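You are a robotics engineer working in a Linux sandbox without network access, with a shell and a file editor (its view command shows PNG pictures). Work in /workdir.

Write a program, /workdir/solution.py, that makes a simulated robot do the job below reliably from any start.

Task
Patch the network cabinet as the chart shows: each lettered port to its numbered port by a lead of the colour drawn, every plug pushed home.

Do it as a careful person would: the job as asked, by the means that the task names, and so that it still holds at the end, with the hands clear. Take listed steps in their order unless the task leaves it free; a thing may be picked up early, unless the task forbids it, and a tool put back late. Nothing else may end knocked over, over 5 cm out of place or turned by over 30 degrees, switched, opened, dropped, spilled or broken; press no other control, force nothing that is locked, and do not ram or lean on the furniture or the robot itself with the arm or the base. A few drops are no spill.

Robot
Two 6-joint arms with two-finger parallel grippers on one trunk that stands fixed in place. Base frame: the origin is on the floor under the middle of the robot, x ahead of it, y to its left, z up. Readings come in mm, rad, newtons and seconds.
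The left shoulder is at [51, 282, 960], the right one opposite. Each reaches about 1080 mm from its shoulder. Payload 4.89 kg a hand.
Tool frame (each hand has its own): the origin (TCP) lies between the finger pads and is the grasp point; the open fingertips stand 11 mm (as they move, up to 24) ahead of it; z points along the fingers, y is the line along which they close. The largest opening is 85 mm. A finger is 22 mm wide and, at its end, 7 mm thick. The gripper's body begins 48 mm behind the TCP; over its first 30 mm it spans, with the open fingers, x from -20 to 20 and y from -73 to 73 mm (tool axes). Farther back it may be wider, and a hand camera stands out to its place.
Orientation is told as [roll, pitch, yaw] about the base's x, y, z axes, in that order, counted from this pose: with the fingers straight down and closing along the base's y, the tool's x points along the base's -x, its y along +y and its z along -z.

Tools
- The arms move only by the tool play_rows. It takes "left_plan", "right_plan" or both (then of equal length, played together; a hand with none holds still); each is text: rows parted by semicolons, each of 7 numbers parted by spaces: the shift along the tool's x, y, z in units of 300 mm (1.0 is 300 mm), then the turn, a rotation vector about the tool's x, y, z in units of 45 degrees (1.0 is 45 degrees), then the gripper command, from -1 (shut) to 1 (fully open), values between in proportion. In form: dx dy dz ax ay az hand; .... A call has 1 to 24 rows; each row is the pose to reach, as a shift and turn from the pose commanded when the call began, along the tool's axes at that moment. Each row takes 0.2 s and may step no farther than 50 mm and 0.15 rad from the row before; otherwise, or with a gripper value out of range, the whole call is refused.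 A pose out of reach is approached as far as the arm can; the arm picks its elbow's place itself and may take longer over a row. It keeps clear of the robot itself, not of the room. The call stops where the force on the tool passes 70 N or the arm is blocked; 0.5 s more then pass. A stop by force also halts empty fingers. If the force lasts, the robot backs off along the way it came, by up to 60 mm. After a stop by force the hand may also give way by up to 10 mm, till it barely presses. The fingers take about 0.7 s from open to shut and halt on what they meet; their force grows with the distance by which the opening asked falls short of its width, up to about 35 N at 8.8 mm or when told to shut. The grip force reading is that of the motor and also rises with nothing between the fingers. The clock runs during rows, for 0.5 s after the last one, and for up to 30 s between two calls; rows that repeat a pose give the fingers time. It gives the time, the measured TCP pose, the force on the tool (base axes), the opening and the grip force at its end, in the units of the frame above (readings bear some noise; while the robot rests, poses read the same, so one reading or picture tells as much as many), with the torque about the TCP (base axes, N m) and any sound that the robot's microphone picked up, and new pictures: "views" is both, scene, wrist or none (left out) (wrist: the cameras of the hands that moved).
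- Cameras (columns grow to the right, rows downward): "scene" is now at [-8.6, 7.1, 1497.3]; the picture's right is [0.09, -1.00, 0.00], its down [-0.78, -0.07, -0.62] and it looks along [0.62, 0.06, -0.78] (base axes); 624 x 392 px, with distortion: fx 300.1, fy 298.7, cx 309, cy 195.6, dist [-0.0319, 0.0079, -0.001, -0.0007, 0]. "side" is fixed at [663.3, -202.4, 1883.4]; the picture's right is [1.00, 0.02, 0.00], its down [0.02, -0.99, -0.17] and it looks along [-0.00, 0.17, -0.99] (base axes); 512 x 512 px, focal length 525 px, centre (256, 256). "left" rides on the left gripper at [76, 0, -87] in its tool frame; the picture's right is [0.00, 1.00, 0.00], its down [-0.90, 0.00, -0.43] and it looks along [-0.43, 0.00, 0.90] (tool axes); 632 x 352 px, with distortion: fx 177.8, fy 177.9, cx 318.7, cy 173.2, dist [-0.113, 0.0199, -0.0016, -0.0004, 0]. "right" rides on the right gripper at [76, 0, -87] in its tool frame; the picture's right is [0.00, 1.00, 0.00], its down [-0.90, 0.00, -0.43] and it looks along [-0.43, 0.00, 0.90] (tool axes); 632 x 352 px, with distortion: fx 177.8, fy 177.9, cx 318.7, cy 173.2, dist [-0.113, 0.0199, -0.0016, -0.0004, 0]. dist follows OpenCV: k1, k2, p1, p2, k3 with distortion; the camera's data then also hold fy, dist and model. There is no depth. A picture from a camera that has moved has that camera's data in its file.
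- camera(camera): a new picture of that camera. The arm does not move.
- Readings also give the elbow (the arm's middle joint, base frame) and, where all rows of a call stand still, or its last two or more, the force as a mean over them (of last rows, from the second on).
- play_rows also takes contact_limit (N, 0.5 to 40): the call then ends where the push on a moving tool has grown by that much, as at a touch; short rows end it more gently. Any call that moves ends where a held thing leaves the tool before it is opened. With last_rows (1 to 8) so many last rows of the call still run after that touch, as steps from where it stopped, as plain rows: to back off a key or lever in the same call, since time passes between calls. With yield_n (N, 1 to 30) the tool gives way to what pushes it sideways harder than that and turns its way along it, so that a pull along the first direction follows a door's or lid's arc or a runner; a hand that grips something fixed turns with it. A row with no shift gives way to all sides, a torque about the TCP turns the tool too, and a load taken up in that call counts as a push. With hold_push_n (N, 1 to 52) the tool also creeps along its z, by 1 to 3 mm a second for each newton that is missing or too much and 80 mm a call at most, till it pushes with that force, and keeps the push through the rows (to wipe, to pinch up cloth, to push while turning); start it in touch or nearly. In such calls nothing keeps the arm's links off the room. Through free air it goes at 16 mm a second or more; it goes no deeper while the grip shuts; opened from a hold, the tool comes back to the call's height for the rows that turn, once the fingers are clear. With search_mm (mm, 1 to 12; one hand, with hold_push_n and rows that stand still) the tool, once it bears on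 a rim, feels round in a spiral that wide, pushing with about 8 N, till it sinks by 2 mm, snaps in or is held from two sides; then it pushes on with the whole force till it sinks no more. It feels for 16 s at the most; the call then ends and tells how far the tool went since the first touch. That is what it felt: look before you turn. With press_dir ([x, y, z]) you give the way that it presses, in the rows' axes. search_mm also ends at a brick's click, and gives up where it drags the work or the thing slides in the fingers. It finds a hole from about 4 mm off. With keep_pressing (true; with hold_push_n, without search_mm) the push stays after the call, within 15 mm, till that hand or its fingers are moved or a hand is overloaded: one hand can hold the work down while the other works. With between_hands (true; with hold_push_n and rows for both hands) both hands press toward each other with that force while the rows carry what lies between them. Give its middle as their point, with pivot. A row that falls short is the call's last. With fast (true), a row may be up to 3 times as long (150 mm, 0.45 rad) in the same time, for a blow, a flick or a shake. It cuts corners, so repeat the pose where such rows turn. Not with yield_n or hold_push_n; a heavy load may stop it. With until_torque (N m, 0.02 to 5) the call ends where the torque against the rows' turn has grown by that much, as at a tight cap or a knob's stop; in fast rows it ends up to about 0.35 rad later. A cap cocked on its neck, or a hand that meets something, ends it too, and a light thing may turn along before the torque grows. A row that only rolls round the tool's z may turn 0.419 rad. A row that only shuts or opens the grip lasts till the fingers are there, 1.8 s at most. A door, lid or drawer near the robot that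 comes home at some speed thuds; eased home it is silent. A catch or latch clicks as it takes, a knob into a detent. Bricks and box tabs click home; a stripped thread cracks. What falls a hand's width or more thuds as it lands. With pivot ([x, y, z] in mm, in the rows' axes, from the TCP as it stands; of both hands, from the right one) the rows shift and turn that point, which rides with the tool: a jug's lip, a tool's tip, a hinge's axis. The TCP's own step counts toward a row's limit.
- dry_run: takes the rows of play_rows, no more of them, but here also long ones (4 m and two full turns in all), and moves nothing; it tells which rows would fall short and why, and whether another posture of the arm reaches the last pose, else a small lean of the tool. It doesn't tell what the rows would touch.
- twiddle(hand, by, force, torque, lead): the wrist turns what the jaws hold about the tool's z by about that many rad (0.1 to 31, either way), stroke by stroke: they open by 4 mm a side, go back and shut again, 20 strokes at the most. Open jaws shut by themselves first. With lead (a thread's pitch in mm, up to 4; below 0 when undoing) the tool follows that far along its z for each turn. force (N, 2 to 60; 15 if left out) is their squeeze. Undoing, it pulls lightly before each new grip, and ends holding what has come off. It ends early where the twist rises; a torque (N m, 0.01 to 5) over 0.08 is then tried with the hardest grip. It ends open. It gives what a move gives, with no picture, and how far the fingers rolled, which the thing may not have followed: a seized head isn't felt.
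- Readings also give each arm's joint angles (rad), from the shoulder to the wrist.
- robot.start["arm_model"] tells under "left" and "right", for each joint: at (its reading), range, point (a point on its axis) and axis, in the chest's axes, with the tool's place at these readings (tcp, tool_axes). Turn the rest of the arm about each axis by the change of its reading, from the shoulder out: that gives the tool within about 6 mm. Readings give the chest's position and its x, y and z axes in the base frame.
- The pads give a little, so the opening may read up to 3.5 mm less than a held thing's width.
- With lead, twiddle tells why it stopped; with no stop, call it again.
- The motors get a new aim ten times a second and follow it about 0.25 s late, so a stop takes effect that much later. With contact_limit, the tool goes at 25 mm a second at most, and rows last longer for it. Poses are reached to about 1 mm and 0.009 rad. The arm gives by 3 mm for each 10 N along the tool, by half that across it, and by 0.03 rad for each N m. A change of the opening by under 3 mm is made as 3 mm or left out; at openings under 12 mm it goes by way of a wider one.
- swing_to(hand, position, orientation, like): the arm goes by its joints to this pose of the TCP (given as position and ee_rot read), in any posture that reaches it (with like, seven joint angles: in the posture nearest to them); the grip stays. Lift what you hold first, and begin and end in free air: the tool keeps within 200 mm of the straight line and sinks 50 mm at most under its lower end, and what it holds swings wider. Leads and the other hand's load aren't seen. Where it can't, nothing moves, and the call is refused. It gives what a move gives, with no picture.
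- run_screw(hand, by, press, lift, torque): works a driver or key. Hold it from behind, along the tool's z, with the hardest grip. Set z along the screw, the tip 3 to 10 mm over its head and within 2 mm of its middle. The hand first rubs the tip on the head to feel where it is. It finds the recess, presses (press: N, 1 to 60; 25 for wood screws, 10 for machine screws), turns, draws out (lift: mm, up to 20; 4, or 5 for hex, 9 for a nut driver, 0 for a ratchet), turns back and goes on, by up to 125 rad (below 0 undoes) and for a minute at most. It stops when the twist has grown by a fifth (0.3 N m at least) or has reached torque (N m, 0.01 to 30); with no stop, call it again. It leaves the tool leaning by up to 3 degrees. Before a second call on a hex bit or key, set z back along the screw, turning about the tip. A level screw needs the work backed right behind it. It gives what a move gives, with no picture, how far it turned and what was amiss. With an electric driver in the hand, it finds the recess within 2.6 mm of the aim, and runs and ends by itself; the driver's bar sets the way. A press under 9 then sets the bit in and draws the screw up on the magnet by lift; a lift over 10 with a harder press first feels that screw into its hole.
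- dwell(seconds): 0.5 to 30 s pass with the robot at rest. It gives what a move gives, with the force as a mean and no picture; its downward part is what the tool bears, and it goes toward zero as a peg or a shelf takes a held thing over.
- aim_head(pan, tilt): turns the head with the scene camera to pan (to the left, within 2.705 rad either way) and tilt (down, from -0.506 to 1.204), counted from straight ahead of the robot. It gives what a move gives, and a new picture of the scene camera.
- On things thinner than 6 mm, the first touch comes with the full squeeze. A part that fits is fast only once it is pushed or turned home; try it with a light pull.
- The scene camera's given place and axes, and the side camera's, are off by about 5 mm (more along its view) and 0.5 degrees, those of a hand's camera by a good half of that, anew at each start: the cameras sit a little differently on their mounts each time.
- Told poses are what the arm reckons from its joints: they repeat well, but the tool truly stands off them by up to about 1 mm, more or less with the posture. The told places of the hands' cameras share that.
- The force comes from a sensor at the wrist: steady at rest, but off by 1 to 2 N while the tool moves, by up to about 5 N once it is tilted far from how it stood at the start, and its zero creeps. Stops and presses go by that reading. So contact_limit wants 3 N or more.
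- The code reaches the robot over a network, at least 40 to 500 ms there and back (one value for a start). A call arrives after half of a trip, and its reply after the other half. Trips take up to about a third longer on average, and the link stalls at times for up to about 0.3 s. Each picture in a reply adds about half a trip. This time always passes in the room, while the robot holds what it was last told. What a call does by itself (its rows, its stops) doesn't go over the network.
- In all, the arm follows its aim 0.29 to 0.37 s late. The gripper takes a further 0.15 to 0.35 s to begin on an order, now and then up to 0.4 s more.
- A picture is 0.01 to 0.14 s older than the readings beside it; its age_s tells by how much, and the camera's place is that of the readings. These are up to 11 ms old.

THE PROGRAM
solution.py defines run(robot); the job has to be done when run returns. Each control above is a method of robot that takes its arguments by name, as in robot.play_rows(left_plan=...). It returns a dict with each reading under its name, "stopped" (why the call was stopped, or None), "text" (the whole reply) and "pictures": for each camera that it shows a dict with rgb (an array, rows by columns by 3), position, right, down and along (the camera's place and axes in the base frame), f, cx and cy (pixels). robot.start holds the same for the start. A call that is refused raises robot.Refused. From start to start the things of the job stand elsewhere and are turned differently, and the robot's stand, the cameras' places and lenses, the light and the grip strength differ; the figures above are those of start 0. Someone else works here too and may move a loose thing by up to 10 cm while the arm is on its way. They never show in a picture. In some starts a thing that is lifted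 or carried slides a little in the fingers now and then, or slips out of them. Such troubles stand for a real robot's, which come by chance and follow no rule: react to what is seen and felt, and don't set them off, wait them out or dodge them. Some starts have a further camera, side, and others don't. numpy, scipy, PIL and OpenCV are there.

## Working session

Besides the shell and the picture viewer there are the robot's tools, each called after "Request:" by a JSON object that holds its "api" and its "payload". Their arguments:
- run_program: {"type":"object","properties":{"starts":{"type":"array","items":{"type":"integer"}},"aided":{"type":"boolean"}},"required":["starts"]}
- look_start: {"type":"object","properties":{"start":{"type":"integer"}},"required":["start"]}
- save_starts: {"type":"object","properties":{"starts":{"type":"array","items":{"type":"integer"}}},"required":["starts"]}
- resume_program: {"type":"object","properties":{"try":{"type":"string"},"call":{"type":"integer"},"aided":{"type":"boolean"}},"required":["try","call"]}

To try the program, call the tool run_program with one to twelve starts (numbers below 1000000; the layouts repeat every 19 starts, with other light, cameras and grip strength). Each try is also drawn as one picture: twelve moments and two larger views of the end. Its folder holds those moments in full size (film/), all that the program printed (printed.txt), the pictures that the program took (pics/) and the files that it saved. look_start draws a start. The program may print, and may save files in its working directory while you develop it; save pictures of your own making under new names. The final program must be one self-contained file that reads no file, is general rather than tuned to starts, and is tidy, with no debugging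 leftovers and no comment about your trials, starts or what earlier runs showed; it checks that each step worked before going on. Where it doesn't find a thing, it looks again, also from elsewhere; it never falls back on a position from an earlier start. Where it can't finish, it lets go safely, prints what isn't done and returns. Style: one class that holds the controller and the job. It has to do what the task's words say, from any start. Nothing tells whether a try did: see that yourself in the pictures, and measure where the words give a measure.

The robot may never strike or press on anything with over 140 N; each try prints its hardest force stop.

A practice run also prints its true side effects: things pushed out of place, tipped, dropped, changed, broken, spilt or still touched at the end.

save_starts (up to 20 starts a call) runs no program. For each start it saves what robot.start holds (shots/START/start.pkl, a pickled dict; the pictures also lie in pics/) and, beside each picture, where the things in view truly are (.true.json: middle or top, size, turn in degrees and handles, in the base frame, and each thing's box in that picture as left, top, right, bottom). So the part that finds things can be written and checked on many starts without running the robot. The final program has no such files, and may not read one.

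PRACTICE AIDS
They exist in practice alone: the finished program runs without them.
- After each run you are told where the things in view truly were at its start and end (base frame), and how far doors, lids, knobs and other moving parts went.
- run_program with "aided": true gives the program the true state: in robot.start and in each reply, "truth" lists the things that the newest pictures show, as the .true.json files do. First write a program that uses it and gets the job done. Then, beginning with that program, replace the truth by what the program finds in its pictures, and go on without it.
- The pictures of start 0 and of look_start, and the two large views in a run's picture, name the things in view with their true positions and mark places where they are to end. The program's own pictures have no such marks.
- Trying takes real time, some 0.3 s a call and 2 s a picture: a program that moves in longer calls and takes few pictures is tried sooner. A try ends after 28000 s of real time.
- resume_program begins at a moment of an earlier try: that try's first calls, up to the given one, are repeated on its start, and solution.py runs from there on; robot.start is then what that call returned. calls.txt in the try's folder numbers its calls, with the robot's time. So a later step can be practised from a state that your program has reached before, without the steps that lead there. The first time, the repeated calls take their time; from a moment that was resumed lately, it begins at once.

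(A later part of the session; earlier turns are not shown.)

```bash
cd /workdir && sed -n 330,740p solution.py
```

```text
def port_misses(view, cabinet, spots):
    return project(view, in_base(cabinet, PORTS[list(spots)])) - np.reshape(list(spots.values()), (-1, 2))


def fit_cabinet(views, rough, ports, mount, doubt):
    """The cabinet's exact frame and the hand camera's true seat, from the open ports; or None.

    The bench's height and the camera's seat may change by about doubt.
    """
    def frame(x):
        return x[:3], turn("z", x[3])

    def misses(x):
        return np.vstack([port_misses(seated(view, x[4:]), frame(x), spots) for view, spots in zip(views, seen)])

    def residuals(x):
        return np.r_[misses(x).ravel() / 0.3, (x[4:] - mount) / np.repeat([1, 0.00125], 3) / doubt,
                     (x[2] - rough[0][2]) / (2.5 * doubt), (x[3] - heading) / 0.1]

    heading = heading_of(rough[1][:, 0])
    best, most = None, 0.5 * len(ports) * len(views)
    for along in (0, -10, 10, -20, 20, -30, 30):
        x = np.r_[in_base(rough, [0, along, 0]), heading, mount]
        for reach in (14, 6, 3):
            seen = [spot_ports(seated(view, x[4:]), frame(x), ports, reach) for view in views]
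            x = least_squares(residuals, x, loss="soft_l1", max_nfev=25,
                              x_scale=np.r_[1, 1, 1, 0.005, 1, 1, 1, [0.005] * 3]).x
        matched = np.sum(np.linalg.norm(misses(x), axis=1) < 1)
        ends_seen = all(any(port in spots for spots in seen) for port in {0, 7} & set(ports))
        if matched > most and ends_seen:
            best, most = (frame(x), x[4:]), matched
    return best


def track_cabinet(view, cabinet, ports):
    """The cabinet's frame after a small slide on the bench, and how many open ports agree with it."""
    def slid(x):
        return nudged(cabinet, [x[0], x[1], 0, 0, 0, x[2] / 150])

    spots = spot_ports(view, cabinet, ports, 12)
    fit = least_squares(lambda x: np.r_[port_misses(view, slid(x), spots).ravel() / 0.5, x / [4, 4, 2]],
                        np.zeros(3), loss="soft_l1")
    return slid(fit.x), np.sum(np.linalg.norm(port_misses(view, slid(fit.x), spots), axis=1) < 1.5)


# ---------------------------------------------------------------- plugs and cables

def behind(view, cabinet, points, boxes=(SWITCH_BOX, PANEL_BOX)):
    """Which points are hidden by boxes of the cabinet's frame."""
    eye, points = in_frame(cabinet, view.position), in_frame(cabinet, points)
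    hidden = np.zeros(points.shape[:-1], bool)
    for box in boxes:
        shares = np.array([(side - eye) / (points - eye + 1e-9) for side in box + [[-3], [3]]])
        hidden |= shares.min(0).max(-1) < np.minimum(shares.max(0).min(-1), 1)
    return hidden


def find_plugs(view, cabinet, colour):
    """The plugs of a colour that lie on the bench in a picture: a thick boot with a pale nose."""
    level = cabinet[0][2] + PLUG_BOX[1, 2]
    steps = np.arange(-330, 331, 2.0)
    floor = grid(view.position[0] + steps, view.position[1] + steps, [level + 2])
    mask, coloured = view.masks[colour], view.masks.max(0)
    pale = np.maximum(view.pale, 0.6 * ramp(view.rgb.min(2), 205, 240)) * (1 - mask)
    thick = sample(mask, project(view, floor)) * ~behind(view, cabinet, floor)
    thick = cv2.GaussianBlur(thick.reshape(len(steps), -1), (0, 0), 2.0)
    headings = np.radians(np.arange(0, 360, 10.0))
    parts = (grid([-9, -3, 3, 8], [-4, 0, 4], [3]), grid([16, 19, 22], [-2.5, 2.5], [4]),
             grid([-16, -20], [0], [1]), grid([-14, -4, 6, 16, 26], [-15, 15], [2]))
    plugs = []
    for column, row in peaks(thick, 7, 0.5).astype(int)[:40]:
        origins = floor[row * len(steps) + column] + grid(*[np.arange(-6, 7, 2.0)] * 2, [-2])
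        boot, nose, relief, beside = (project(view, placed(part, origins, headings)) for part in parts)
        score = (sample(mask, boot).mean(-1) ** 2 * sample(pale, nose).mean(-1) ** 0.5
                 * (0.5 + 0.5 * sample(mask, relief).mean(-1)) * (1 - sample(coloured, beside).mean(-1) ** 1.5))
        i, j = np.unravel_index(score.argmax(), score.shape)
        if score[i, j] > 0.35:
            plugs.append(SimpleNamespace(
                colour=colour, pose=(origins[i], turn("z", headings[j])), roll=0.0, view=view, score=score[i, j],
                weight=score[i, j] * (view.position[2] - level) / np.sum((origins[i] - view.position) ** 2)))
    return distinct(plugs)


def distinct(plugs):
    """The plugs without repeats, each as it was best seen."""
    kept = []
    for plug in sorted(plugs, key=lambda plug: -plug.weight):
        if all(np.linalg.norm(other.pose[0] - plug.pose[0]) > 13 for other in kept):
            kept.append(plug)
    return kept


def same_plug(one, other, within=10.0):
    return (one.colour == other.colour and np.linalg.norm(one.pose[0] - other.pose[0]) < within
            and one.pose[1][:, 0] @ other.pose[1][:, 0] > 0.85)


def shows_boot(view, colour, pose):
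    top = in_base(pose, grid([-8, -2, 4], [-3, 3], [BOOT[1, 2]]))
    return sample(view.masks[colour], project(view, top)).mean() > 0.5


def confirmed(plugs):
    """Those of the plugs that lie at the same place in two pictures."""
    return distinct([plug for plug in plugs
                     if any(other.view is not plug.view and same_plug(plug, other) for other in plugs)])


def outside(view, pose, points, pixels):
    """How far each pixel lies outside the outline of a convex part of a plug."""
    outline = project(view, in_base(pose, points))
    outline = outline[cv2.convexHull(outline.astype(np.float32), returnPoints=False)[:, 0]]
    edges = np.roll(outline, -1, 0) - outline
    normals = edges[:, ::-1] * [1, -1] / (np.linalg.norm(edges, axis=1, keepdims=True) + 1e-9)
    return (pixels @ normals.T - (outline * normals).sum(1)).max(1)


def plug_layers(view, pose, pixels, blur):
    """How much of each pixel the parts of a plug and their tops cover."""
    boot, nose = corners(BOOT), corners(NOSE)
    parts = [[RELIEF], [boot, boot[1::2]], [nose, nose[1::2]]]
    distances = abs(in_frame(pose, view.position)[0] - np.array([2 * BOOT[0, 0], 0, 2 * BOOT[1, 0]]))
    layers = np.empty((0, len(pixels)))
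    for i in np.argsort(-distances):
        covers = [0.5 - 0.5 * np.tanh(outside(view, pose, points, pixels) / blur) for points in parts[i]]
        layers = np.vstack([layers * (1 - covers[0]), covers])
    return layers.T


def plug_window(view, colour, pose, margin):
    """The pixels round a plug, the pairs of them that are compared, and their colour steps."""
    outline = project(view, in_base(pose, corners(PLUG_BOX)))
    size = view.pale.shape[::-1]
    low = np.clip(outline.min(0) - margin, 0, size).astype(int)
    high = np.clip(outline.max(0) + margin + 1, 0, size).astype(int)
    pixels = grid(np.arange(low[0], high[0]), np.arange(low[1], high[1]), [0])[:, :2].astype(int)
    foreign = cv2.dilate(np.delete(view.masks, colour, 0).max(0), np.ones((3, 3)))
    pixels = pixels[(outside(view, pose, corners(PLUG_BOX), pixels) < margin)
                    & (foreign[pixels[:, 1], pixels[:, 0]] < 0.6)]
    index = np.full(np.add(size, 2), -1)
    index[tuple(pixels.T)] = np.arange(len(pixels))
    pairs = np.vstack([np.c_[np.arange(len(pixels)), index[tuple((pixels + step).T)]] for step in ((2, 0), (0, 2))])
    pairs = pairs[pairs[:, 1] >= 0]
    rgb = view.rgb[pixels[:, 1], pixels[:, 0]]
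    steps = rgb[pairs[:, 0]] - rgb[pairs[:, 1]]
    return view, pixels, pairs, steps / np.sqrt(np.sum(steps ** 2) / (steps.size + 1) + 1)


def fit_plug(views, colour, pose, freedom):
    """The pose, within about freedom of the given one, whose edges best fit the pictures."""
    def misses(x):
        parts = [x[:6] / np.array(freedom), x[6:]]
        for view, pixels, pairs, steps in windows:
            layers = plug_layers(view, nudged(pose, x), pixels, np.exp(x[6]))
            edges = layers[pairs[:, 0]] - layers[pairs[:, 1]]
            paints = np.linalg.solve(edges.T @ edges + 1e-2 * np.eye(edges.shape[1]), edges.T @ steps)
            parts.append((steps - edges @ paints).ravel())
        return np.concatenate(parts)

    x = np.r_[np.zeros(6), 0.7]
    for margin in (5, 2):
        windows = [plug_window(view, colour, nudged(pose, x), margin) for view in views]
        fit = least_squares(misses, x, loss="soft_l1", x_scale=[1, 1, 1, 0.05, 0.05, 0.05, 0.3], max_nfev=12, ftol=1e-4)
        x = fit.x
    return nudged(pose, x), np.mean(fit.fun[7:] ** 2) if len(fit.fun) > 100 else 1.0


def fit_lying_plug(views, colour, pose):
    """A lying plug's pose without its roll, and how far it is rolled off its broad side."""
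    fits = []
    for roll in (0.0, 0.7, -0.7, np.pi / 2):
        found, misfit = fit_plug(views, colour, nudged(pose, [0, 0, 2 * bool(roll), roll]), [5, 5, 3, 0.3, 0.2, 0.3])
        roll = np.arctan2(found[1][2, 1], found[1][2, 2])
        fits.append((misfit + 0.07 * (abs(roll) > 0.3), nudged(found, [0, 0, 0, -roll]), wrap(2 * roll) / 2))
        if misfit < 0.3:
            break
    return min(fits, key=lambda fit: fit[0])[1:]


def litter(view):
    """How clearly each pixel shows a part of a lead."""
    return cv2.dilate(np.maximum(view.masks.max(0), ramp(view.pale, 0.7, 1.0)), np.ones((2, 2)))


def crowding(views, pose, grip):
    """The share of the fingers' places beside a plug that cables or other plugs take up."""
    across = grip.opening / 2 + np.arange(0.5, 9, 2)
    fingers = grid(np.linspace(-12, 12, 13), np.r_[-across, across], [1])
    places = in_base(nudged(pose, [grip.along, 0, 0, 0, 0, grip.skew]), fingers)
    taken = np.ones(len(places))
    for view in views:
        pixels = project(view, places)
        other = outside(view, pose, corners(PLUG_BOX), pixels) > 1.0
        taken = np.minimum(taken, sample(litter(view), pixels) * other)
    return taken.mean()


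def follow_cable(view, cabinet, colour, start, ends):
    """Follow a cable from the plug at start.

    Gives how smoothly it runs on into each of the plugs in ends (0 is perfect, less is worse), and
    the side of the plug (1 left, -1 right) that it curls back on.
    """
    level = cabinet[0][2] + 4

    def tail(pose):
        near, far = on_level(view, project(view, in_base(pose, [[-14, 0, 0], [-24, 0, 0]])), level)
        return far, heading_of(far - near)

    tint = view.tints[colour]
    ridge = ramp(tint - cv2.medianBlur((tint * 100 + 128).astype(np.uint8), 31) / 100 + 1.28, 0.04, 0.25)
    ridge = ridge * ramp(view.masks[colour] - np.delete(view.masks, colour, 0).max(0), -0.5, -0.1)
    place, first = tail(start)
    places, angles, scores = place[None], np.array([first]), np.zeros(1)
    tails = [tail(plug.pose) for plug in ends]
    arrivals = np.full(len(ends), -np.inf)
    bends = np.array([-0.45, -0.25, -0.1, 0, 0.1, 0.25, 0.45])
    for step in range(95):
        angles = (angles[:, None] + bends).ravel()
        places = np.repeat(places, len(bends), 0) + 4 * np.c_[np.cos(angles), np.sin(angles), 0 * angles]
        seen = np.where(behind(view, cabinet, places), 0.3, sample(ridge, project(view, places), 0.5))
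        scores = (scores[:, None] - 3 * bends ** 2).ravel() + seen - 1
        order = np.argsort(-scores)
        cells = np.round(np.c_[places[:, :2] / 2.5, angles / 0.2]).astype(np.int64) @ [1 << 32, 1 << 16, 1]
        keep = order[np.sort(np.unique(cells[order], return_index=True)[1])[:1500]]
        places, angles, scores = places[keep], angles[keep], scores[keep]
        if step == 55:
            side = np.sign(first - angles[0])
        if step >= 55:
            for i, (place, angle) in enumerate(tails):
                miss = np.sum((places - place) ** 2, 1) / 16 + 4 * wrap(angles - angle - np.pi) ** 2
                arrivals[i] = max(arrivals[i], np.max(scores - miss))
    return arrivals, side


# ---------------------------------------------------------------- the arm

def arm_posture(pose):
    """For one tool pose or many: the wrist's joints, the elbow's bend (0 if too far) and the hand's twist."""
    position, axes = pose
    last = position - HAND_LENGTH * axes[..., 2]
    x, y, _ = np.moveaxis(last - ARM_BASE, -1, 0)
    swing = np.arctan2(y, x) - np.arcsin(WRIST_OFFSET / np.maximum(np.hypot(x, y), WRIST_OFFSET))
    inward = np.stack([-np.sin(swing), np.cos(swing), 0 * swing], -1)
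    outward = np.cross(axes[..., 2], inward)
    outward /= np.linalg.norm(outward, axis=-1, keepdims=True)
    middle = last - WRIST_LENGTH * outward
    first = middle - WRIST_OFFSET * inward
    span = np.linalg.norm(first - ARM_BASE, axis=-1)
    bend = np.arccos(np.clip((span ** 2 - UPPER_ARM ** 2 - FOREARM ** 2) / (2 * UPPER_ARM * FOREARM), -1, 1))
    twist = np.arctan2(-np.sum(outward * axes[..., 1], -1), -np.sum(outward * axes[..., 0], -1))
    return SimpleNamespace(joints=np.array([first, middle, last]), swing=swing, bend=bend, twist=twist)


def reaches(pose, bend=0.2):
    """For one tool pose or many: whether the arm reaches it with its elbow still bent so far."""
    posture = arm_posture(pose)
    return (posture.bend >= bend) & (abs(posture.twist) <= MAX_TWIST)


def hand_outline():
    """Points on the outside of the nearly shut hand and its camera, in the tool's frame."""
    depths = np.linspace(JAW_SHAPE[0, 0], JAW_SHAPE[-1, 0], 18)
    sizes = np.array([np.interp(depths, JAW_SHAPE[:, 0], column) for column in JAW_SHAPE.T[[1, 2, 0]]]).T
    ring = np.vstack([grid([-1, 1], np.linspace(-1, 1, 7), [1]), grid([-0.5, 0, 0.5], [-1, 1], [1])])
    jaws = (sizes[:, None] * ring).reshape(-1, 3)
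    radius, angle, depth = grid([BODY_RADIUS], np.arange(20) * np.pi / 10, np.linspace(-190, -70, 9)).T
    body = np.c_[radius * np.cos(angle), radius * np.sin(angle), depth]
    return np.vstack([jaws, body, CAMERA_SEAT + grid([-20, 20], [-45, 0, 45], [0, -25])])


HAND_OUTLINE = hand_outline()


def gaps_to_cabinet(cabinet, points):
    local = in_frame(cabinet, points)
    return np.minimum(*(np.linalg.norm(local - np.clip(local, *box), axis=-1) for box in (SWITCH_BOX, PANEL_BOX)))


def clearance(cabinet, pose):
    """For one tool pose or many: how far the hand and the wrist stay off the cabinet."""
    joints = arm_posture(pose).joints
    wrist = np.concatenate(np.linspace(joints[:-1], joints[1:], 7))
    hand = pose[0] + np.einsum("...ij,pj->p...i", pose[1], HAND_OUTLINE)
    return np.minimum(gaps_to_cabinet(cabinet, hand).min(0), gaps_to_cabinet(cabinet, wrist).min(0) - WRIST_RADIUS)


def tool_heading(pose):
    """The tool's heading, unwrapped so that it stays within the wrist's turning range."""
    posture = arm_posture(pose)
    rough = posture.swing + posture.twist
    return rough + wrap(heading_of(np.cross(pose[1][:, 1], UP)) - rough)


def between(start, end, share):
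    """A pose on the way from one to another, turning the way that the wrist can."""
    first, last = tool_heading(start), tool_heading(end)
    near, far = turn("z", -first) @ start[1], turn("z", -last) @ end[1]
    lean = near @ cv2.Rodrigues(share * cv2.Rodrigues(near.T @ far)[0])[0]
    return start[0] + share * (end[0] - start[0]), turn("z", first + share * (last - first)) @ lean


def path_rows(waypoints, step):
    """Poses along the waypoints, each within a row's limits of the one before."""
    poses = []
    for start, end in zip(waypoints, waypoints[1:]):
        swing = 10 * angle_between(start, between(start, end, 0.1))
        count = int(np.ceil(max(np.linalg.norm(end[0] - start[0]) / step, swing / 0.14, 1)))
        poses += [between(start, end, (i + 1) / count) for i in range(count)]
    return poses


def untwisted(pose, limit):
    """The pose, with the hand turned back so far that its twist keeps within a limit."""
    twist = arm_posture(pose).twist
    return nudged(pose, [0, 0, 0, 0, 0, twist - np.clip(twist, -limit, limit)])


def within_reach(pose, bend=0.35, pivot=None):
    """The pose, eased as far as reach demands: the wrist leans toward the shoulder, and then draws in."""
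    pivot = pose[0] if pivot is None else pivot
    inward = (ARM_BASE - pivot) * [1, 1, 0]
    inward /= np.linalg.norm(inward)
    for amount in np.arange(0, 1.6, 0.05):
        lean = cv2.Rodrigues(min(amount, 0.6) * np.cross(UP, inward))[0]
        eased = pivot + lean @ (pose[0] - pivot) + 300 * max(amount - 0.6, 0) * inward, lean @ pose[1]
        if arm_posture(eased).bend >= bend:
            return untwisted(eased, MAX_TWIST)
    return pose


def route(start, end):
    """Waypoints within reach from one pose to another."""
    count = len(path_rows([start, end], 40)) // 3 + 2
    return [within_reach(between(start, end, share)) for share in np.linspace(0, 1, count)]


def way_is_free(cabinet, start, end, margin):
    """Whether the straight way between two poses takes little turning, is within reach and clears the cabinet."""
    return abs(tool_heading(end) - tool_heading(start)) < 0.6 and all(
        reaches(pose, 0.1) and clearance(cabinet, pose) > margin for pose in [start] + path_rows([start, end], 15))


def way_out(cabinet, pose, alongs):
    """Of places along a plug's axis, the one under the cabinet's edge and the level way out, or None."""
    points = in_base(pose, grid(alongs, [0], [0]))
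    local = in_frame(cabinet, points)
    outward = (local - np.clip(local, SWITCH_BOX[0] + 30, PANEL_BOX[1] - 30)) * [1, 1, 0]
    i = abs(outward).max(1).argmin()
    if not 0 < max(abs(outward[i])) < 35:
        return None
    return points[i], cabinet[1] @ outward[i] / np.linalg.norm(outward[i])


def plan_grip(cabinet, pose, along=GRIP_PLACES[0], roll=0.0):
    """The best grip so far along a plug at a pose, or None.  In a direct grip, it can go into a port.

    The hand rolls part of the way after a plug that lies on an edge; the fingers then turn it flat.
    """
    by_cable = along < RELIEF[:, 0].min()
    follow = np.clip(roll, -0.4, 0.4) if 0.3 < abs(roll) < 1.05 and not by_cable else 0.0
    skews, leans, rolls = grid(np.linspace(-1, 1, 9), np.linspace(-0.9, 0.75, 45),
                               follow * np.linspace(0.5, 1, 5) if follow else np.linspace(-0.3, 0.3, 13)).T
    axes = tool_axes(heading_of(pose[1][:, 0]) + skews, leans, rolls)
    middle = in_base(pose, [along, 0, 0])
    middle = middle + UP * max(cabinet[0][2] + 6 - middle[2], 0)
    sags = 11 * abs(np.sin(leans)) + 14 * abs(np.sin(rolls)) - (6.5 if by_cable else 5.3 + 7 * abs(follow))
    positions = middle - axes[..., 2] * (FINGERTIP - sags / axes[:, 2, 2])[:, None]
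    slants = leans - np.arcsin(pose[1][2, 0])
    direct = (abs(skews) < 0.1) & (abs(rolls - follow) < 0.11) & (slants > -0.03) & (slants < 0.4)
    costs = (abs(skews) * (0.5 + 2.5 * abs(leans) if by_cable else 1) + 0.7 * abs(slants - 0.15)
             + 3 * abs(rolls - follow) + 0.6 * ~direct + 0.2 * ramp(arm_posture((positions, axes)).bend, 0.3, 0.2))
    allowed = np.flatnonzero(reaches((positions, axes)) & (abs(rolls) < 0.11 if by_cable else abs(skews) < 0.6))
    for batch in np.array_split(allowed[np.argsort(costs[allowed])], len(allowed) // 40 + 1):
        for i in batch[clearance(cabinet, (positions[batch], axes[batch])) > 4 + 6 * abs(skews[batch])]:
            return SimpleNamespace(pose=(positions[i], axes[i]), along=along, skew=skews[i], cost=costs[i],
                                   opening=SNUG + 26 * abs(skews[i]), direct=direct[i] and along == GRIP_PLACES[0])
    return None


# ---------------------------------------------------------------- the order of work

def zone_depth(places, link):
    """How deep places of the cabinet's frame lie in the zone where a link's loop and free plug come to lie."""
    beside = (places[..., 1] - PORTS[link.lower, 1]) * link.side
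    return np.min([places[..., 0] + 135, 15 - places[..., 0], beside + 45, 150 - beside], 0)


def leeway(place, links):
    """About how many of the links can be made before a plug at a place is in the way."""
    first = next((count for count, link in enumerate(links) if zone_depth(place, link) > -15), len(links))
    return 4 * np.sqrt(first) + np.linalg.norm(place - PORTS[links[0].lower] + [70, 0, 0]) / 400


def plan_links(chart, plugs):
    """Order the links so that the filled ports form one growing block, with few leads in its way.

    The plugs are (colour, place).  A link's side is that of its lower port on which no loops stand.
    """
    def ordered(sides):
        numbers = [sides[1:].count(1)]
        for side in sides[1:]:
            numbers.append(min(numbers) - 1 if side > 0 else max(numbers) + 1)
        return [SimpleNamespace(lower=number, upper=8 + letter, colour=colour, side=side, landings=0)
                for wanted, side in zip(numbers, sides) for letter, number, colour in chart if number == wanted]

    def clutter(links):
        left, total = list(range(len(plugs))), 0.0
        for count, link in enumerate(links):
```

```bash
cd /workdir && sed -n 740,1130p solution.py
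```

```text
        for count, link in enumerate(links):
            used = sorted((i for i in left if plugs[i][0] == link.colour),
                          key=lambda i: leeway(plugs[i][1], links[count:]))[:2]
            depths = {i: zone_depth(plugs[i][1], link) for i in left if i not in used}
            left = [i for i in depths if depths[i] < 0]
            total += sum(ramp(depth, -25, 30) ** 2 for depth in depths.values()) * (1 + 8 / (1 + count ** 2 / 3))
            total += 0.2 * (link.side > 0)
        return total

    return min(map(ordered, product((-1, 1), repeat=len(chart))), key=clutter)


# ---------------------------------------------------------------- the controller and the job

class Patcher:
    def __init__(self, robot):
        self.robot = robot
        self.reading = robot.start
        self.aim = {hand: self.pose(hand) for hand in ("left", "right")}
        self.opening = {"left": WIDE, "right": WIDE}
        self.mount = np.zeros(6)
        self.cabinet = None
        self.links = []         # what the chart asks for, in the order of work
        self.filled = {}        # port: colour of the plug that is home in it
        self.loose = []         # the plugs that were last seen on the bench
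        self.bench = None       # the edges of the part of the bench that is known, as line equations
        self.tried = []         # the places where the fingers have failed
        self.gripping = False
        self.held = None        # the held plug's frame in the tool's
        self.on_side = False    # whether the held plug lay on its side
        self.snags = self.tips = 0
        self.asides = []        # how far off the fingers' middle the camera has seen held plugs

    # ------------------------------------------------------------ moving and sensing

    def pose(self, hand="right"):
        angles = self.reading[hand + "_ee_rot"]
        return np.array(self.reading[hand + "_position"], float), turn("xyz", angles) @ TOOL_DOWN

    def load(self):
        """The force on the tool and the moment about it (N m), in the cabinet's axes."""
        return np.array([self.reading["right_force"], self.reading["right_moment"]], float) @ self.cabinet[1]

    def heard(self, sound):
        return sound in str(self.reading.get("heard"))

    def play(self, poses, hand="right", pressing=False, **options):
        """Play one call's rows and keep track of the commanded pose; False if they weren't finished."""
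        position, axes = self.aim[hand]
        rows = [[*(p - position) @ axes / 300, *Rotation.from_matrix(axes.T @ a).as_rotvec() / (np.pi / 4),
                 self.opening[hand] / 42.5 - 1] for p, a in poses]
        plan = ";".join(" ".join(f"{value:.5f}" for value in row) for row in rows)
        try:
            self.reading = self.robot.play_rows(**{hand + "_plan": plan}, **options)
        except self.robot.Refused as refusal:
            print("A move was refused:", refusal)
            return False
        measured, asked = self.pose(hand), poses[-1]
        if self.heard("thud"):
            print("Something was heard to fall.")
        if "left the tool" in str(self.reading["stopped"]):
            print("A lead slipped out of the fingers.")
            self.gripping = False
        if (self.reading["stopped"] or np.linalg.norm(measured[0] - asked[0]) > 20
                or angle_between(measured, asked) > 0.2):
            self.aim[hand] = measured
            return False
        self.aim[hand] = asked if pressing else between(asked, measured, 0.4)
        return True

    def move(self, *waypoints, step=48.0, hand="right", **options):
        poses = path_rows([self.aim[hand], *waypoints], step)
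        while poses:
            poses = path_rows([self.aim[hand], poses[0]], min(1.5 * step, 48.0)) + poses[1:]
            if not self.play(poses[:24], hand, **options):
                return False
            poses = poses[24:]
        return True

    def set_opening(self, width):
        self.opening["right"] = width
        self.play([self.aim["right"]])

    def look(self):
        return make_view(self.robot.camera(camera="right")["pictures"]["right"], self.mount)

    def height(self, pose):
        return pose[0][2] - self.cabinet[0][2]

    def lifted(self, pose, height):
        return raised(pose, max(height - self.height(pose), 0))

    def rise(self):
        """Raise the empty hand clear of the loops.  Where one hangs on it, slacken that and step out of it."""
        for count in range(8):
            foot, rest = self.aim["right"], self.reading["right_force"]
            self.move(*(within_reach(self.lifted(foot, height), 0.2) for height in (130, 235)),
                      contact_limit=8 + 2 * count)
            if not self.reading["stopped"]:
                return
            print("The hand caught on something as it rose.")
            pull = heading_of(np.subtract(self.reading["right_force"], rest))
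            self.opening["right"] = 60
            self.move(foot, (foot[0] + 45 * turn("z", pull)[:, 0], foot[1]), contact_limit=10)
        raise RuntimeError("a cable hangs on the hand")

    def travel(self, target):
        """Go to a pose, by way of a height that is clear of the cabinet and its loops."""
        over = [self.lifted(pose, 200) for pose in (self.aim["right"], target)]
        way = [self.lifted(self.aim["right"], 130), *route(*over), self.lifted(target, 130), target]
        return self.move(*way)

    def look_at(self, spot, heading=None, distance=300.0):
        """A steep picture of a spot of the bench, in the cabinet's frame, from the side that the cabinet isn't on."""
        point = in_base(self.cabinet, [*spot[:2], 0])
        if heading is None:
            outward, inward = heading_of(point - ARM_BASE), heading_of(in_base(self.cabinet, [110, 0, 0]) - point)
            heading = outward + np.clip(wrap(inward - outward), -2.6, 2.4)
        axes = tool_axes(heading)
        pose = point - axes @ (CAMERA_SEAT + distance * np.array([-0.14, 0, 1])), axes
        self.opening["right"] = WIDE
        self.travel(within_reach(self.lifted(within_reach(pose, 0.45, point), 170)))
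        return self.look()

    def withdraw(self):
        """Take the right hand up and out of the head's view of the bench."""
        self.opening["right"] = WIDE
        self.travel((np.array([480.0, -380.0, self.cabinet[0][2] + 400]), tool_axes(0.3)))

    # ------------------------------------------------------------ the chart and the cabinet

    def learn_chart(self):
        """Raise the left arm out of the way, and read the chart till two pictures agree."""
        readings = [read_chart(make_view(self.robot.start["pictures"]["scene"]))]
        self.move(raised(self.aim["left"], 150), (LEFT_REST, tool_axes(0.0, 1.4)), hand="left")
        for tilt, pan in product((0.75, 0.6, 0.95), (0.6, 0.8, 0.4, 0.1, -0.4)):
            chart = read_chart(make_view(self.robot.aim_head(pan=pan, tilt=tilt)["pictures"]["scene"]))
            if chart and chart in readings:
                return chart
            readings.append(chart)
        return next(filter(None, readings), None)

    def facing(self):
        return heading_of(self.cabinet[1][:, 0])

    def open_ports(self):
        return [port for port in range(len(PORTS)) if port not in self.filled]

    def face_views(self, rough, ports):
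        """Four pictures of some ports, from the front and from both sides."""
        along, height = np.mean(PORTS[ports, 1]), 60 if self.filled else 0
        views = []
        self.opening["right"] = WIDE
        for camera, skew, lean in (([-150, 0, 190], 0, 0.1), ([-170, -70, 135], 0.5, 0.55),
                                   ([-170, 0, 125], 0, 0.6), ([-170, 70, 135], -0.5, 0.55)):
            axes = tool_axes(heading_of(rough[1][:, 0]) + skew, lean)
            pose = in_base(rough, np.add(camera, [0, along, height])) - axes @ CAMERA_SEAT, axes
            self.move(pose) if views else self.travel(pose)
            views.append(self.look())
        return views

    def measure_cabinet(self, rough):
        """Refine a rough frame of the cabinet from its open ports; False if they aren't there."""
        ports = self.open_ports()
        fit = fit_cabinet(self.face_views(rough, ports), rough, ports, self.mount, 0.2 if self.links else 4.0)
        if fit:
            self.cabinet, self.mount = fit
        return bool(fit)

    def locate_cabinet(self, views=()):
        """Find the cabinet in the given pictures, else in new ones from the head, and measure it."""
        bench = self.cabinet[0][2] if self.cabinet else USUAL_BENCH_HEIGHT
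        for pan, tilt in ((0.1, 0.85), (0.4, 0.8), (-0.3, 0.8), (0.0, 0.6), (0.0, 1.0)):
            found = views and find_cabinet(views, bench)
            if found:
                rough = found[0], turn("z", found[1])
                self.cabinet = self.cabinet or rough
                if self.measure_cabinet(rough):
                    return True
            if self.cabinet:
                self.withdraw()
            views = [make_view(self.robot.aim_head(pan=pan, tilt=tilt)["pictures"]["scene"])]
        return False

    def seated_plug(self, port):
        return in_base(self.cabinet, PORTS[port] + [HOME_DEPTH - NOSE[1, 0], 0, 0]), self.cabinet[1]

    def shows_plug(self, view, port):
        return shows_boot(view, self.filled[port], self.seated_plug(port))

    def check_cabinet(self, view):
        """Measure the cabinet anew if a picture doesn't show it where it was."""
        ports = self.open_ports()
        frame, agreeing = track_cabinet(view, self.cabinet, ports)
        slide = np.abs(in_frame(self.cabinet, in_base(frame, PORTS[ports])) - PORTS[ports]).max(0)
        plugs = sum(self.shows_plug(view, port) for port in self.filled)
        shown = (agreeing + plugs) / len(PORTS)
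        if (shown < 0.5 or slide[0] > 3.5 or slide[1] > 2.2) and not self.measure_cabinet(self.cabinet):
            if shown < 0.5 and not self.locate_cabinet() and shown < 0.25:
                raise RuntimeError("the cabinet is no longer to be found")

    # ------------------------------------------------------------ finding plugs

    def local(self, plug):
        return in_frame(self.cabinet, plug.pose[0])

    def plugs_in(self, view, colour):
        """The loose plugs of a colour in a picture, leaving out those that are home in a port."""
        seated = [PORTS[port] + [[-34, -6, -5], [0, 6, 5]] for port in self.filled if self.filled[port] == colour]
        return [plug for plug in find_plugs(view, self.cabinet, colour)
                if not behind(view, self.cabinet, plug.pose[0], seated)]

    def all_plugs_in(self, view):
        return [plug for colour in range(len(COLOURS)) for plug in self.plugs_in(view, colour)]

    def survey(self, colours):
        """Look over the bench till it has shown a lead for each of the colours."""
        seen, needed = [], 2 * np.bincount(colours, minlength=len(COLOURS))
        for count, spot in enumerate(SURVEY_SPOTS):
            seen += self.all_plugs_in(self.look_at(spot))
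            self.loose = confirmed(seen)
            if count >= 4 and all(sum(plug.colour == colour for plug in self.loose) >= number
                                  for colour, number in enumerate(needed)):
                break

    def look_beside(self, link, back, beside):
        """A picture of the bench in front of the cabinet, on the free side of a link's lower port."""
        return self.look_at((back, PORTS[link.lower, 1] + beside * link.side), self.facing(), 270.0)

    def update_loose(self, seen, views, covered):
        """Enter newly seen plugs, and strike out those of the covered ones that the pictures don't show."""
        gone = [plug for plug in covered if not any(shows_boot(view, plug.colour, plug.pose) for view in views)]
        gone += [plug for plug, new in product(self.loose, seen)
                 if plug.colour == new.colour and np.linalg.norm(plug.pose[0] - new.pose[0]) < 18]
        self.loose = seen + without(self.loose, gone)

    def inspect(self, link):
        """Bring the cabinet and the plugs round a link's landing zone up to date."""
        views = [self.look_beside(link, -100, beside) for beside in (150, 50)]
        self.check_cabinet(views[1])
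        self.update_loose(confirmed([plug for view in views for plug in self.all_plugs_in(view)]), views,
                          [plug for plug in self.loose if zone_depth(self.local(plug), link) > -10])

    def tries_near(self, point, within):
        return sum(np.linalg.norm(point - place) < within for place in self.tried)

    def waiting(self):
        return [link for link in self.links if link.lower not in self.filled and link.upper not in self.filled]

    def ranked_plugs(self, link):
        """The loose plugs of a link's colour, the best to use for it first."""
        def cost(plug):
            grip = next(self.grips(plug), None)
            return (leeway(self.local(plug), links) + (grip.cost if grip else 5.0)
                    + self.tries_near(plug.pose[0], 25))

        links = [link] + without(self.waiting(), [link])
        return sorted((plug for plug in self.loose if plug.colour == link.colour), key=cost)

    def best_end(self, plug, side):
        """Look at a plug's lead and choose the end to lift it by, with the other end on that side."""
        def cost(end):
            grip = next(self.grips(end), None)
            return ((8 * crowding([view], end.pose, grip) + 2 * grip.cost if grip else 8) + 4 * (1 - end.score)
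                    + 3 * (end.side == -side or not (grip and grip.direct))
                    + 5 * (end is not nearest and end is not nearest.mate)
                    + 1.5 * self.tries_near(end.pose[0], 25) - 5 * bool(way_out(self.cabinet, end.pose, LEG)))

        place, axes = plug.pose
        view = self.look_at(in_frame(self.cabinet, place - 70 * axes[:, 0]))
        found = [end for end in self.plugs_in(view, plug.colour) if np.linalg.norm(end.pose[0] - place) < 140]
        self.loose = without(self.loose, [plug])
        self.update_loose(found, [view], [other for other in self.loose if other.colour == plug.colour
                                          and np.linalg.norm(other.pose[0] - place) < 135])
        for end in found:
            others = [other for other in found if other is not end]
            arrivals, end.side = follow_cable(view, self.cabinet, end.colour, end.pose, others)
            end.mate = others[np.argmax(arrivals)] if others else None
            beside = in_frame(end.pose, end.mate.pose[0])[1] if others and max(arrivals) > -20 else 0
            if abs(beside) > 20:
                end.side = np.sign(beside)
        nearest = min(found, key=lambda end: np.linalg.norm(end.pose[0] - place) - 50 * end.score, default=None)
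        return min(found, key=cost, default=None)

    def mate_in(self, view, link, port):
        """The plug in a picture at the other end of the lead that runs to a port."""
        plugs = [plug for plug in self.plugs_in(view, link.colour)
                 if np.linalg.norm(self.local(plug) - PORTS[port]) < 380]
        arrivals, _ = follow_cable(view, self.cabinet, link.colour, self.seated_plug(port), plugs)
        costs = [min(-arrival, 30) + np.linalg.norm(plug.pose[0] - link.landed) / 10 + 20 * (1 - plug.score)
                 + 40 * any(same_plug(plug, other) for other in self.loose) for plug, arrival in zip(plugs, arrivals)]
        return plugs[np.argmin(costs)] if plugs and min(costs) < 48 else None

    def find_mate(self, link, port):
        for count, spot in enumerate(((-100, 70), (-100, 190), (-190, 120), (-60, -30), (0, 180), (-170, -60))):
            view = self.look_beside(link, *spot)
            if count == 0:
                self.check_cabinet(view)
            mate = self.mate_in(view, link, port)
            if mate:
                return mate
        return None

    def mate_is_clear(self, view, link):
        """Whether the other plug of the held lead has come to lie on the free side, easy to grip."""
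        for plug in self.plugs_in(view, link.colour):
            x, y, _ = self.local(plug)
            beside = (y - PORTS[link.lower, 1]) * link.side
            grip = x < -15 and 60 < beside < 240 and plan_grip(self.cabinet, plug.pose)
            usual = beside > 78 and plug.pose[1][:, 0] @ self.cabinet[1][:, 0] > 0.5
            if (grip and (usual or link.landings > 2) and crowding([view], plug.pose, grip) < 0.18
                    and not any(same_plug(plug, other) for other in self.loose)):
                link.landed = plug.pose[0]
                return True
        return False

    # ------------------------------------------------------------ gripping

    def grips(self, plug):
        return filter(None, (plan_grip(self.cabinet, plug.pose, along, plug.roll) for along in GRIP_PLACES))

    def pose_over(self, plug):
        """The nearest pose over a plug, facing its way, that is within reach and clear of the cabinet."""
        place, axes = plug.pose[0], tool_axes(heading_of(plug.pose[1][:, 0]), 0.15)
        for distance in range(80, 250, 15):
            pose = untwisted(within_reach((in_base(plug.pose, [-9, 0, distance]), axes), 0.25, place), 2.8)
            if clearance(self.cabinet, pose) > 12:
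                break
        return pose

    def examine(self, plug):
        """Look at a plug from beside and from over it.  Gives it with its exact pose, and the pictures."""
        def exposure(pose):
            x, y, _ = in_frame(self.cabinet, pose[0])
            return x - 0.5 * abs(y) + 0.1 * self.height(pose)

        above = self.pose_over(plug)
        sides = [raised(nudged(above, [0, side, 0]), rise) for side in (-80, 80) for rise in (25, 70, 115)]
        sides = [side for side in sides if way_is_free(self.cabinet, side, above, 11)]
        self.opening["right"] = SNUG + 5
        self.travel(min(sides, key=exposure, default=raised(above, 40)))
        views = [self.look()]
        self.move(above, contact_limit=10)
        views.append(self.look())
        seen = [other for view in views for other in self.plugs_in(view, plug.colour) if same_plug(plug, other, 22)]
        if not seen:
            return None, views
        close = min(seen, key=lambda other: np.linalg.norm(other.pose[0] - plug.pose[0]) - 300 * other.weight)
        close.pose, close.roll = fit_lying_plug(views, plug.colour, close.pose)
        if self.height(close.pose) < 8.5 and abs(close.pose[1][2, 0]) < 0.09:
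            close.pose = (np.r_[close.pose[0][:2], self.cabinet[0][2] + 6],
                          turn("z", heading_of(close.pose[1][:, 0])))
        return close, views

    def take(self, plug):
        """Grip a plug where the fingers have room.  True if it is held so that it can go into a port."""
        def cost(grip):
            return (10 * crowding(views, close.pose, grip) + grip.cost + 0.2 * GRIP_PLACES.index(grip.along)
                    + (not grip.direct) + 1.5 * self.tries_near(in_base(close.pose, [grip.along, 0, 0]), 4))

        close, views = self.examine(plug)
        grip = close and min(self.grips(close), key=cost, default=None)
        if not grip:
            self.tried += [plug.pose[0]] * 3
            return False
        self.opening["right"] = grip.opening
        if not way_is_free(self.cabinet, self.aim["right"], backed_off(grip.pose, 60), 4):
            self.travel(backed_off(grip.pose, 60))
        if self.move(backed_off(grip.pose, 60), backed_off(grip.pose, 25), step=20, contact_limit=10):
            self.move(backed_off(grip.pose, 15), grip.pose, step=5, contact_limit=6)
        middle = in_base(close.pose, [grip.along, 0, 0])
        short = in_frame(self.pose(), grip.pose[0])[2]
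        if short < 6:
            self.set_opening(0)
        tool, width = self.pose(), self.reading["right_gripper_width"]
        nose = close.pose[1][:, 0] @ tool[1]
        axes = turn("y", np.clip(np.arctan2(nose[2], -nose[0]), -0.1, 0.45) - np.pi)
        self.gripping = True
        self.held = in_frame(tool, middle) * [1, 0, 1] - grip.along * axes[:, 0], axes
        self.on_side = abs(grip.along) < 15 and (11 < width < 12.7 or 17.6 < width < 19 and abs(close.roll) > 0.3)
        caught = way_out(self.cabinet, close.pose, [0, NOSE[1, 0]])
        if not (1 < width < 17 or self.on_side):
            self.tried.append(middle)
            self.let_go()
        elif caught:
            self.gently((tool[0] + 15 * caught[1] + UP, tool[1]))
        return self.holding() and grip.direct and 13 < width < 15 and short < 3.5

    def holding(self):
        return self.gripping and self.reading["right_gripper_width"] > 1
```

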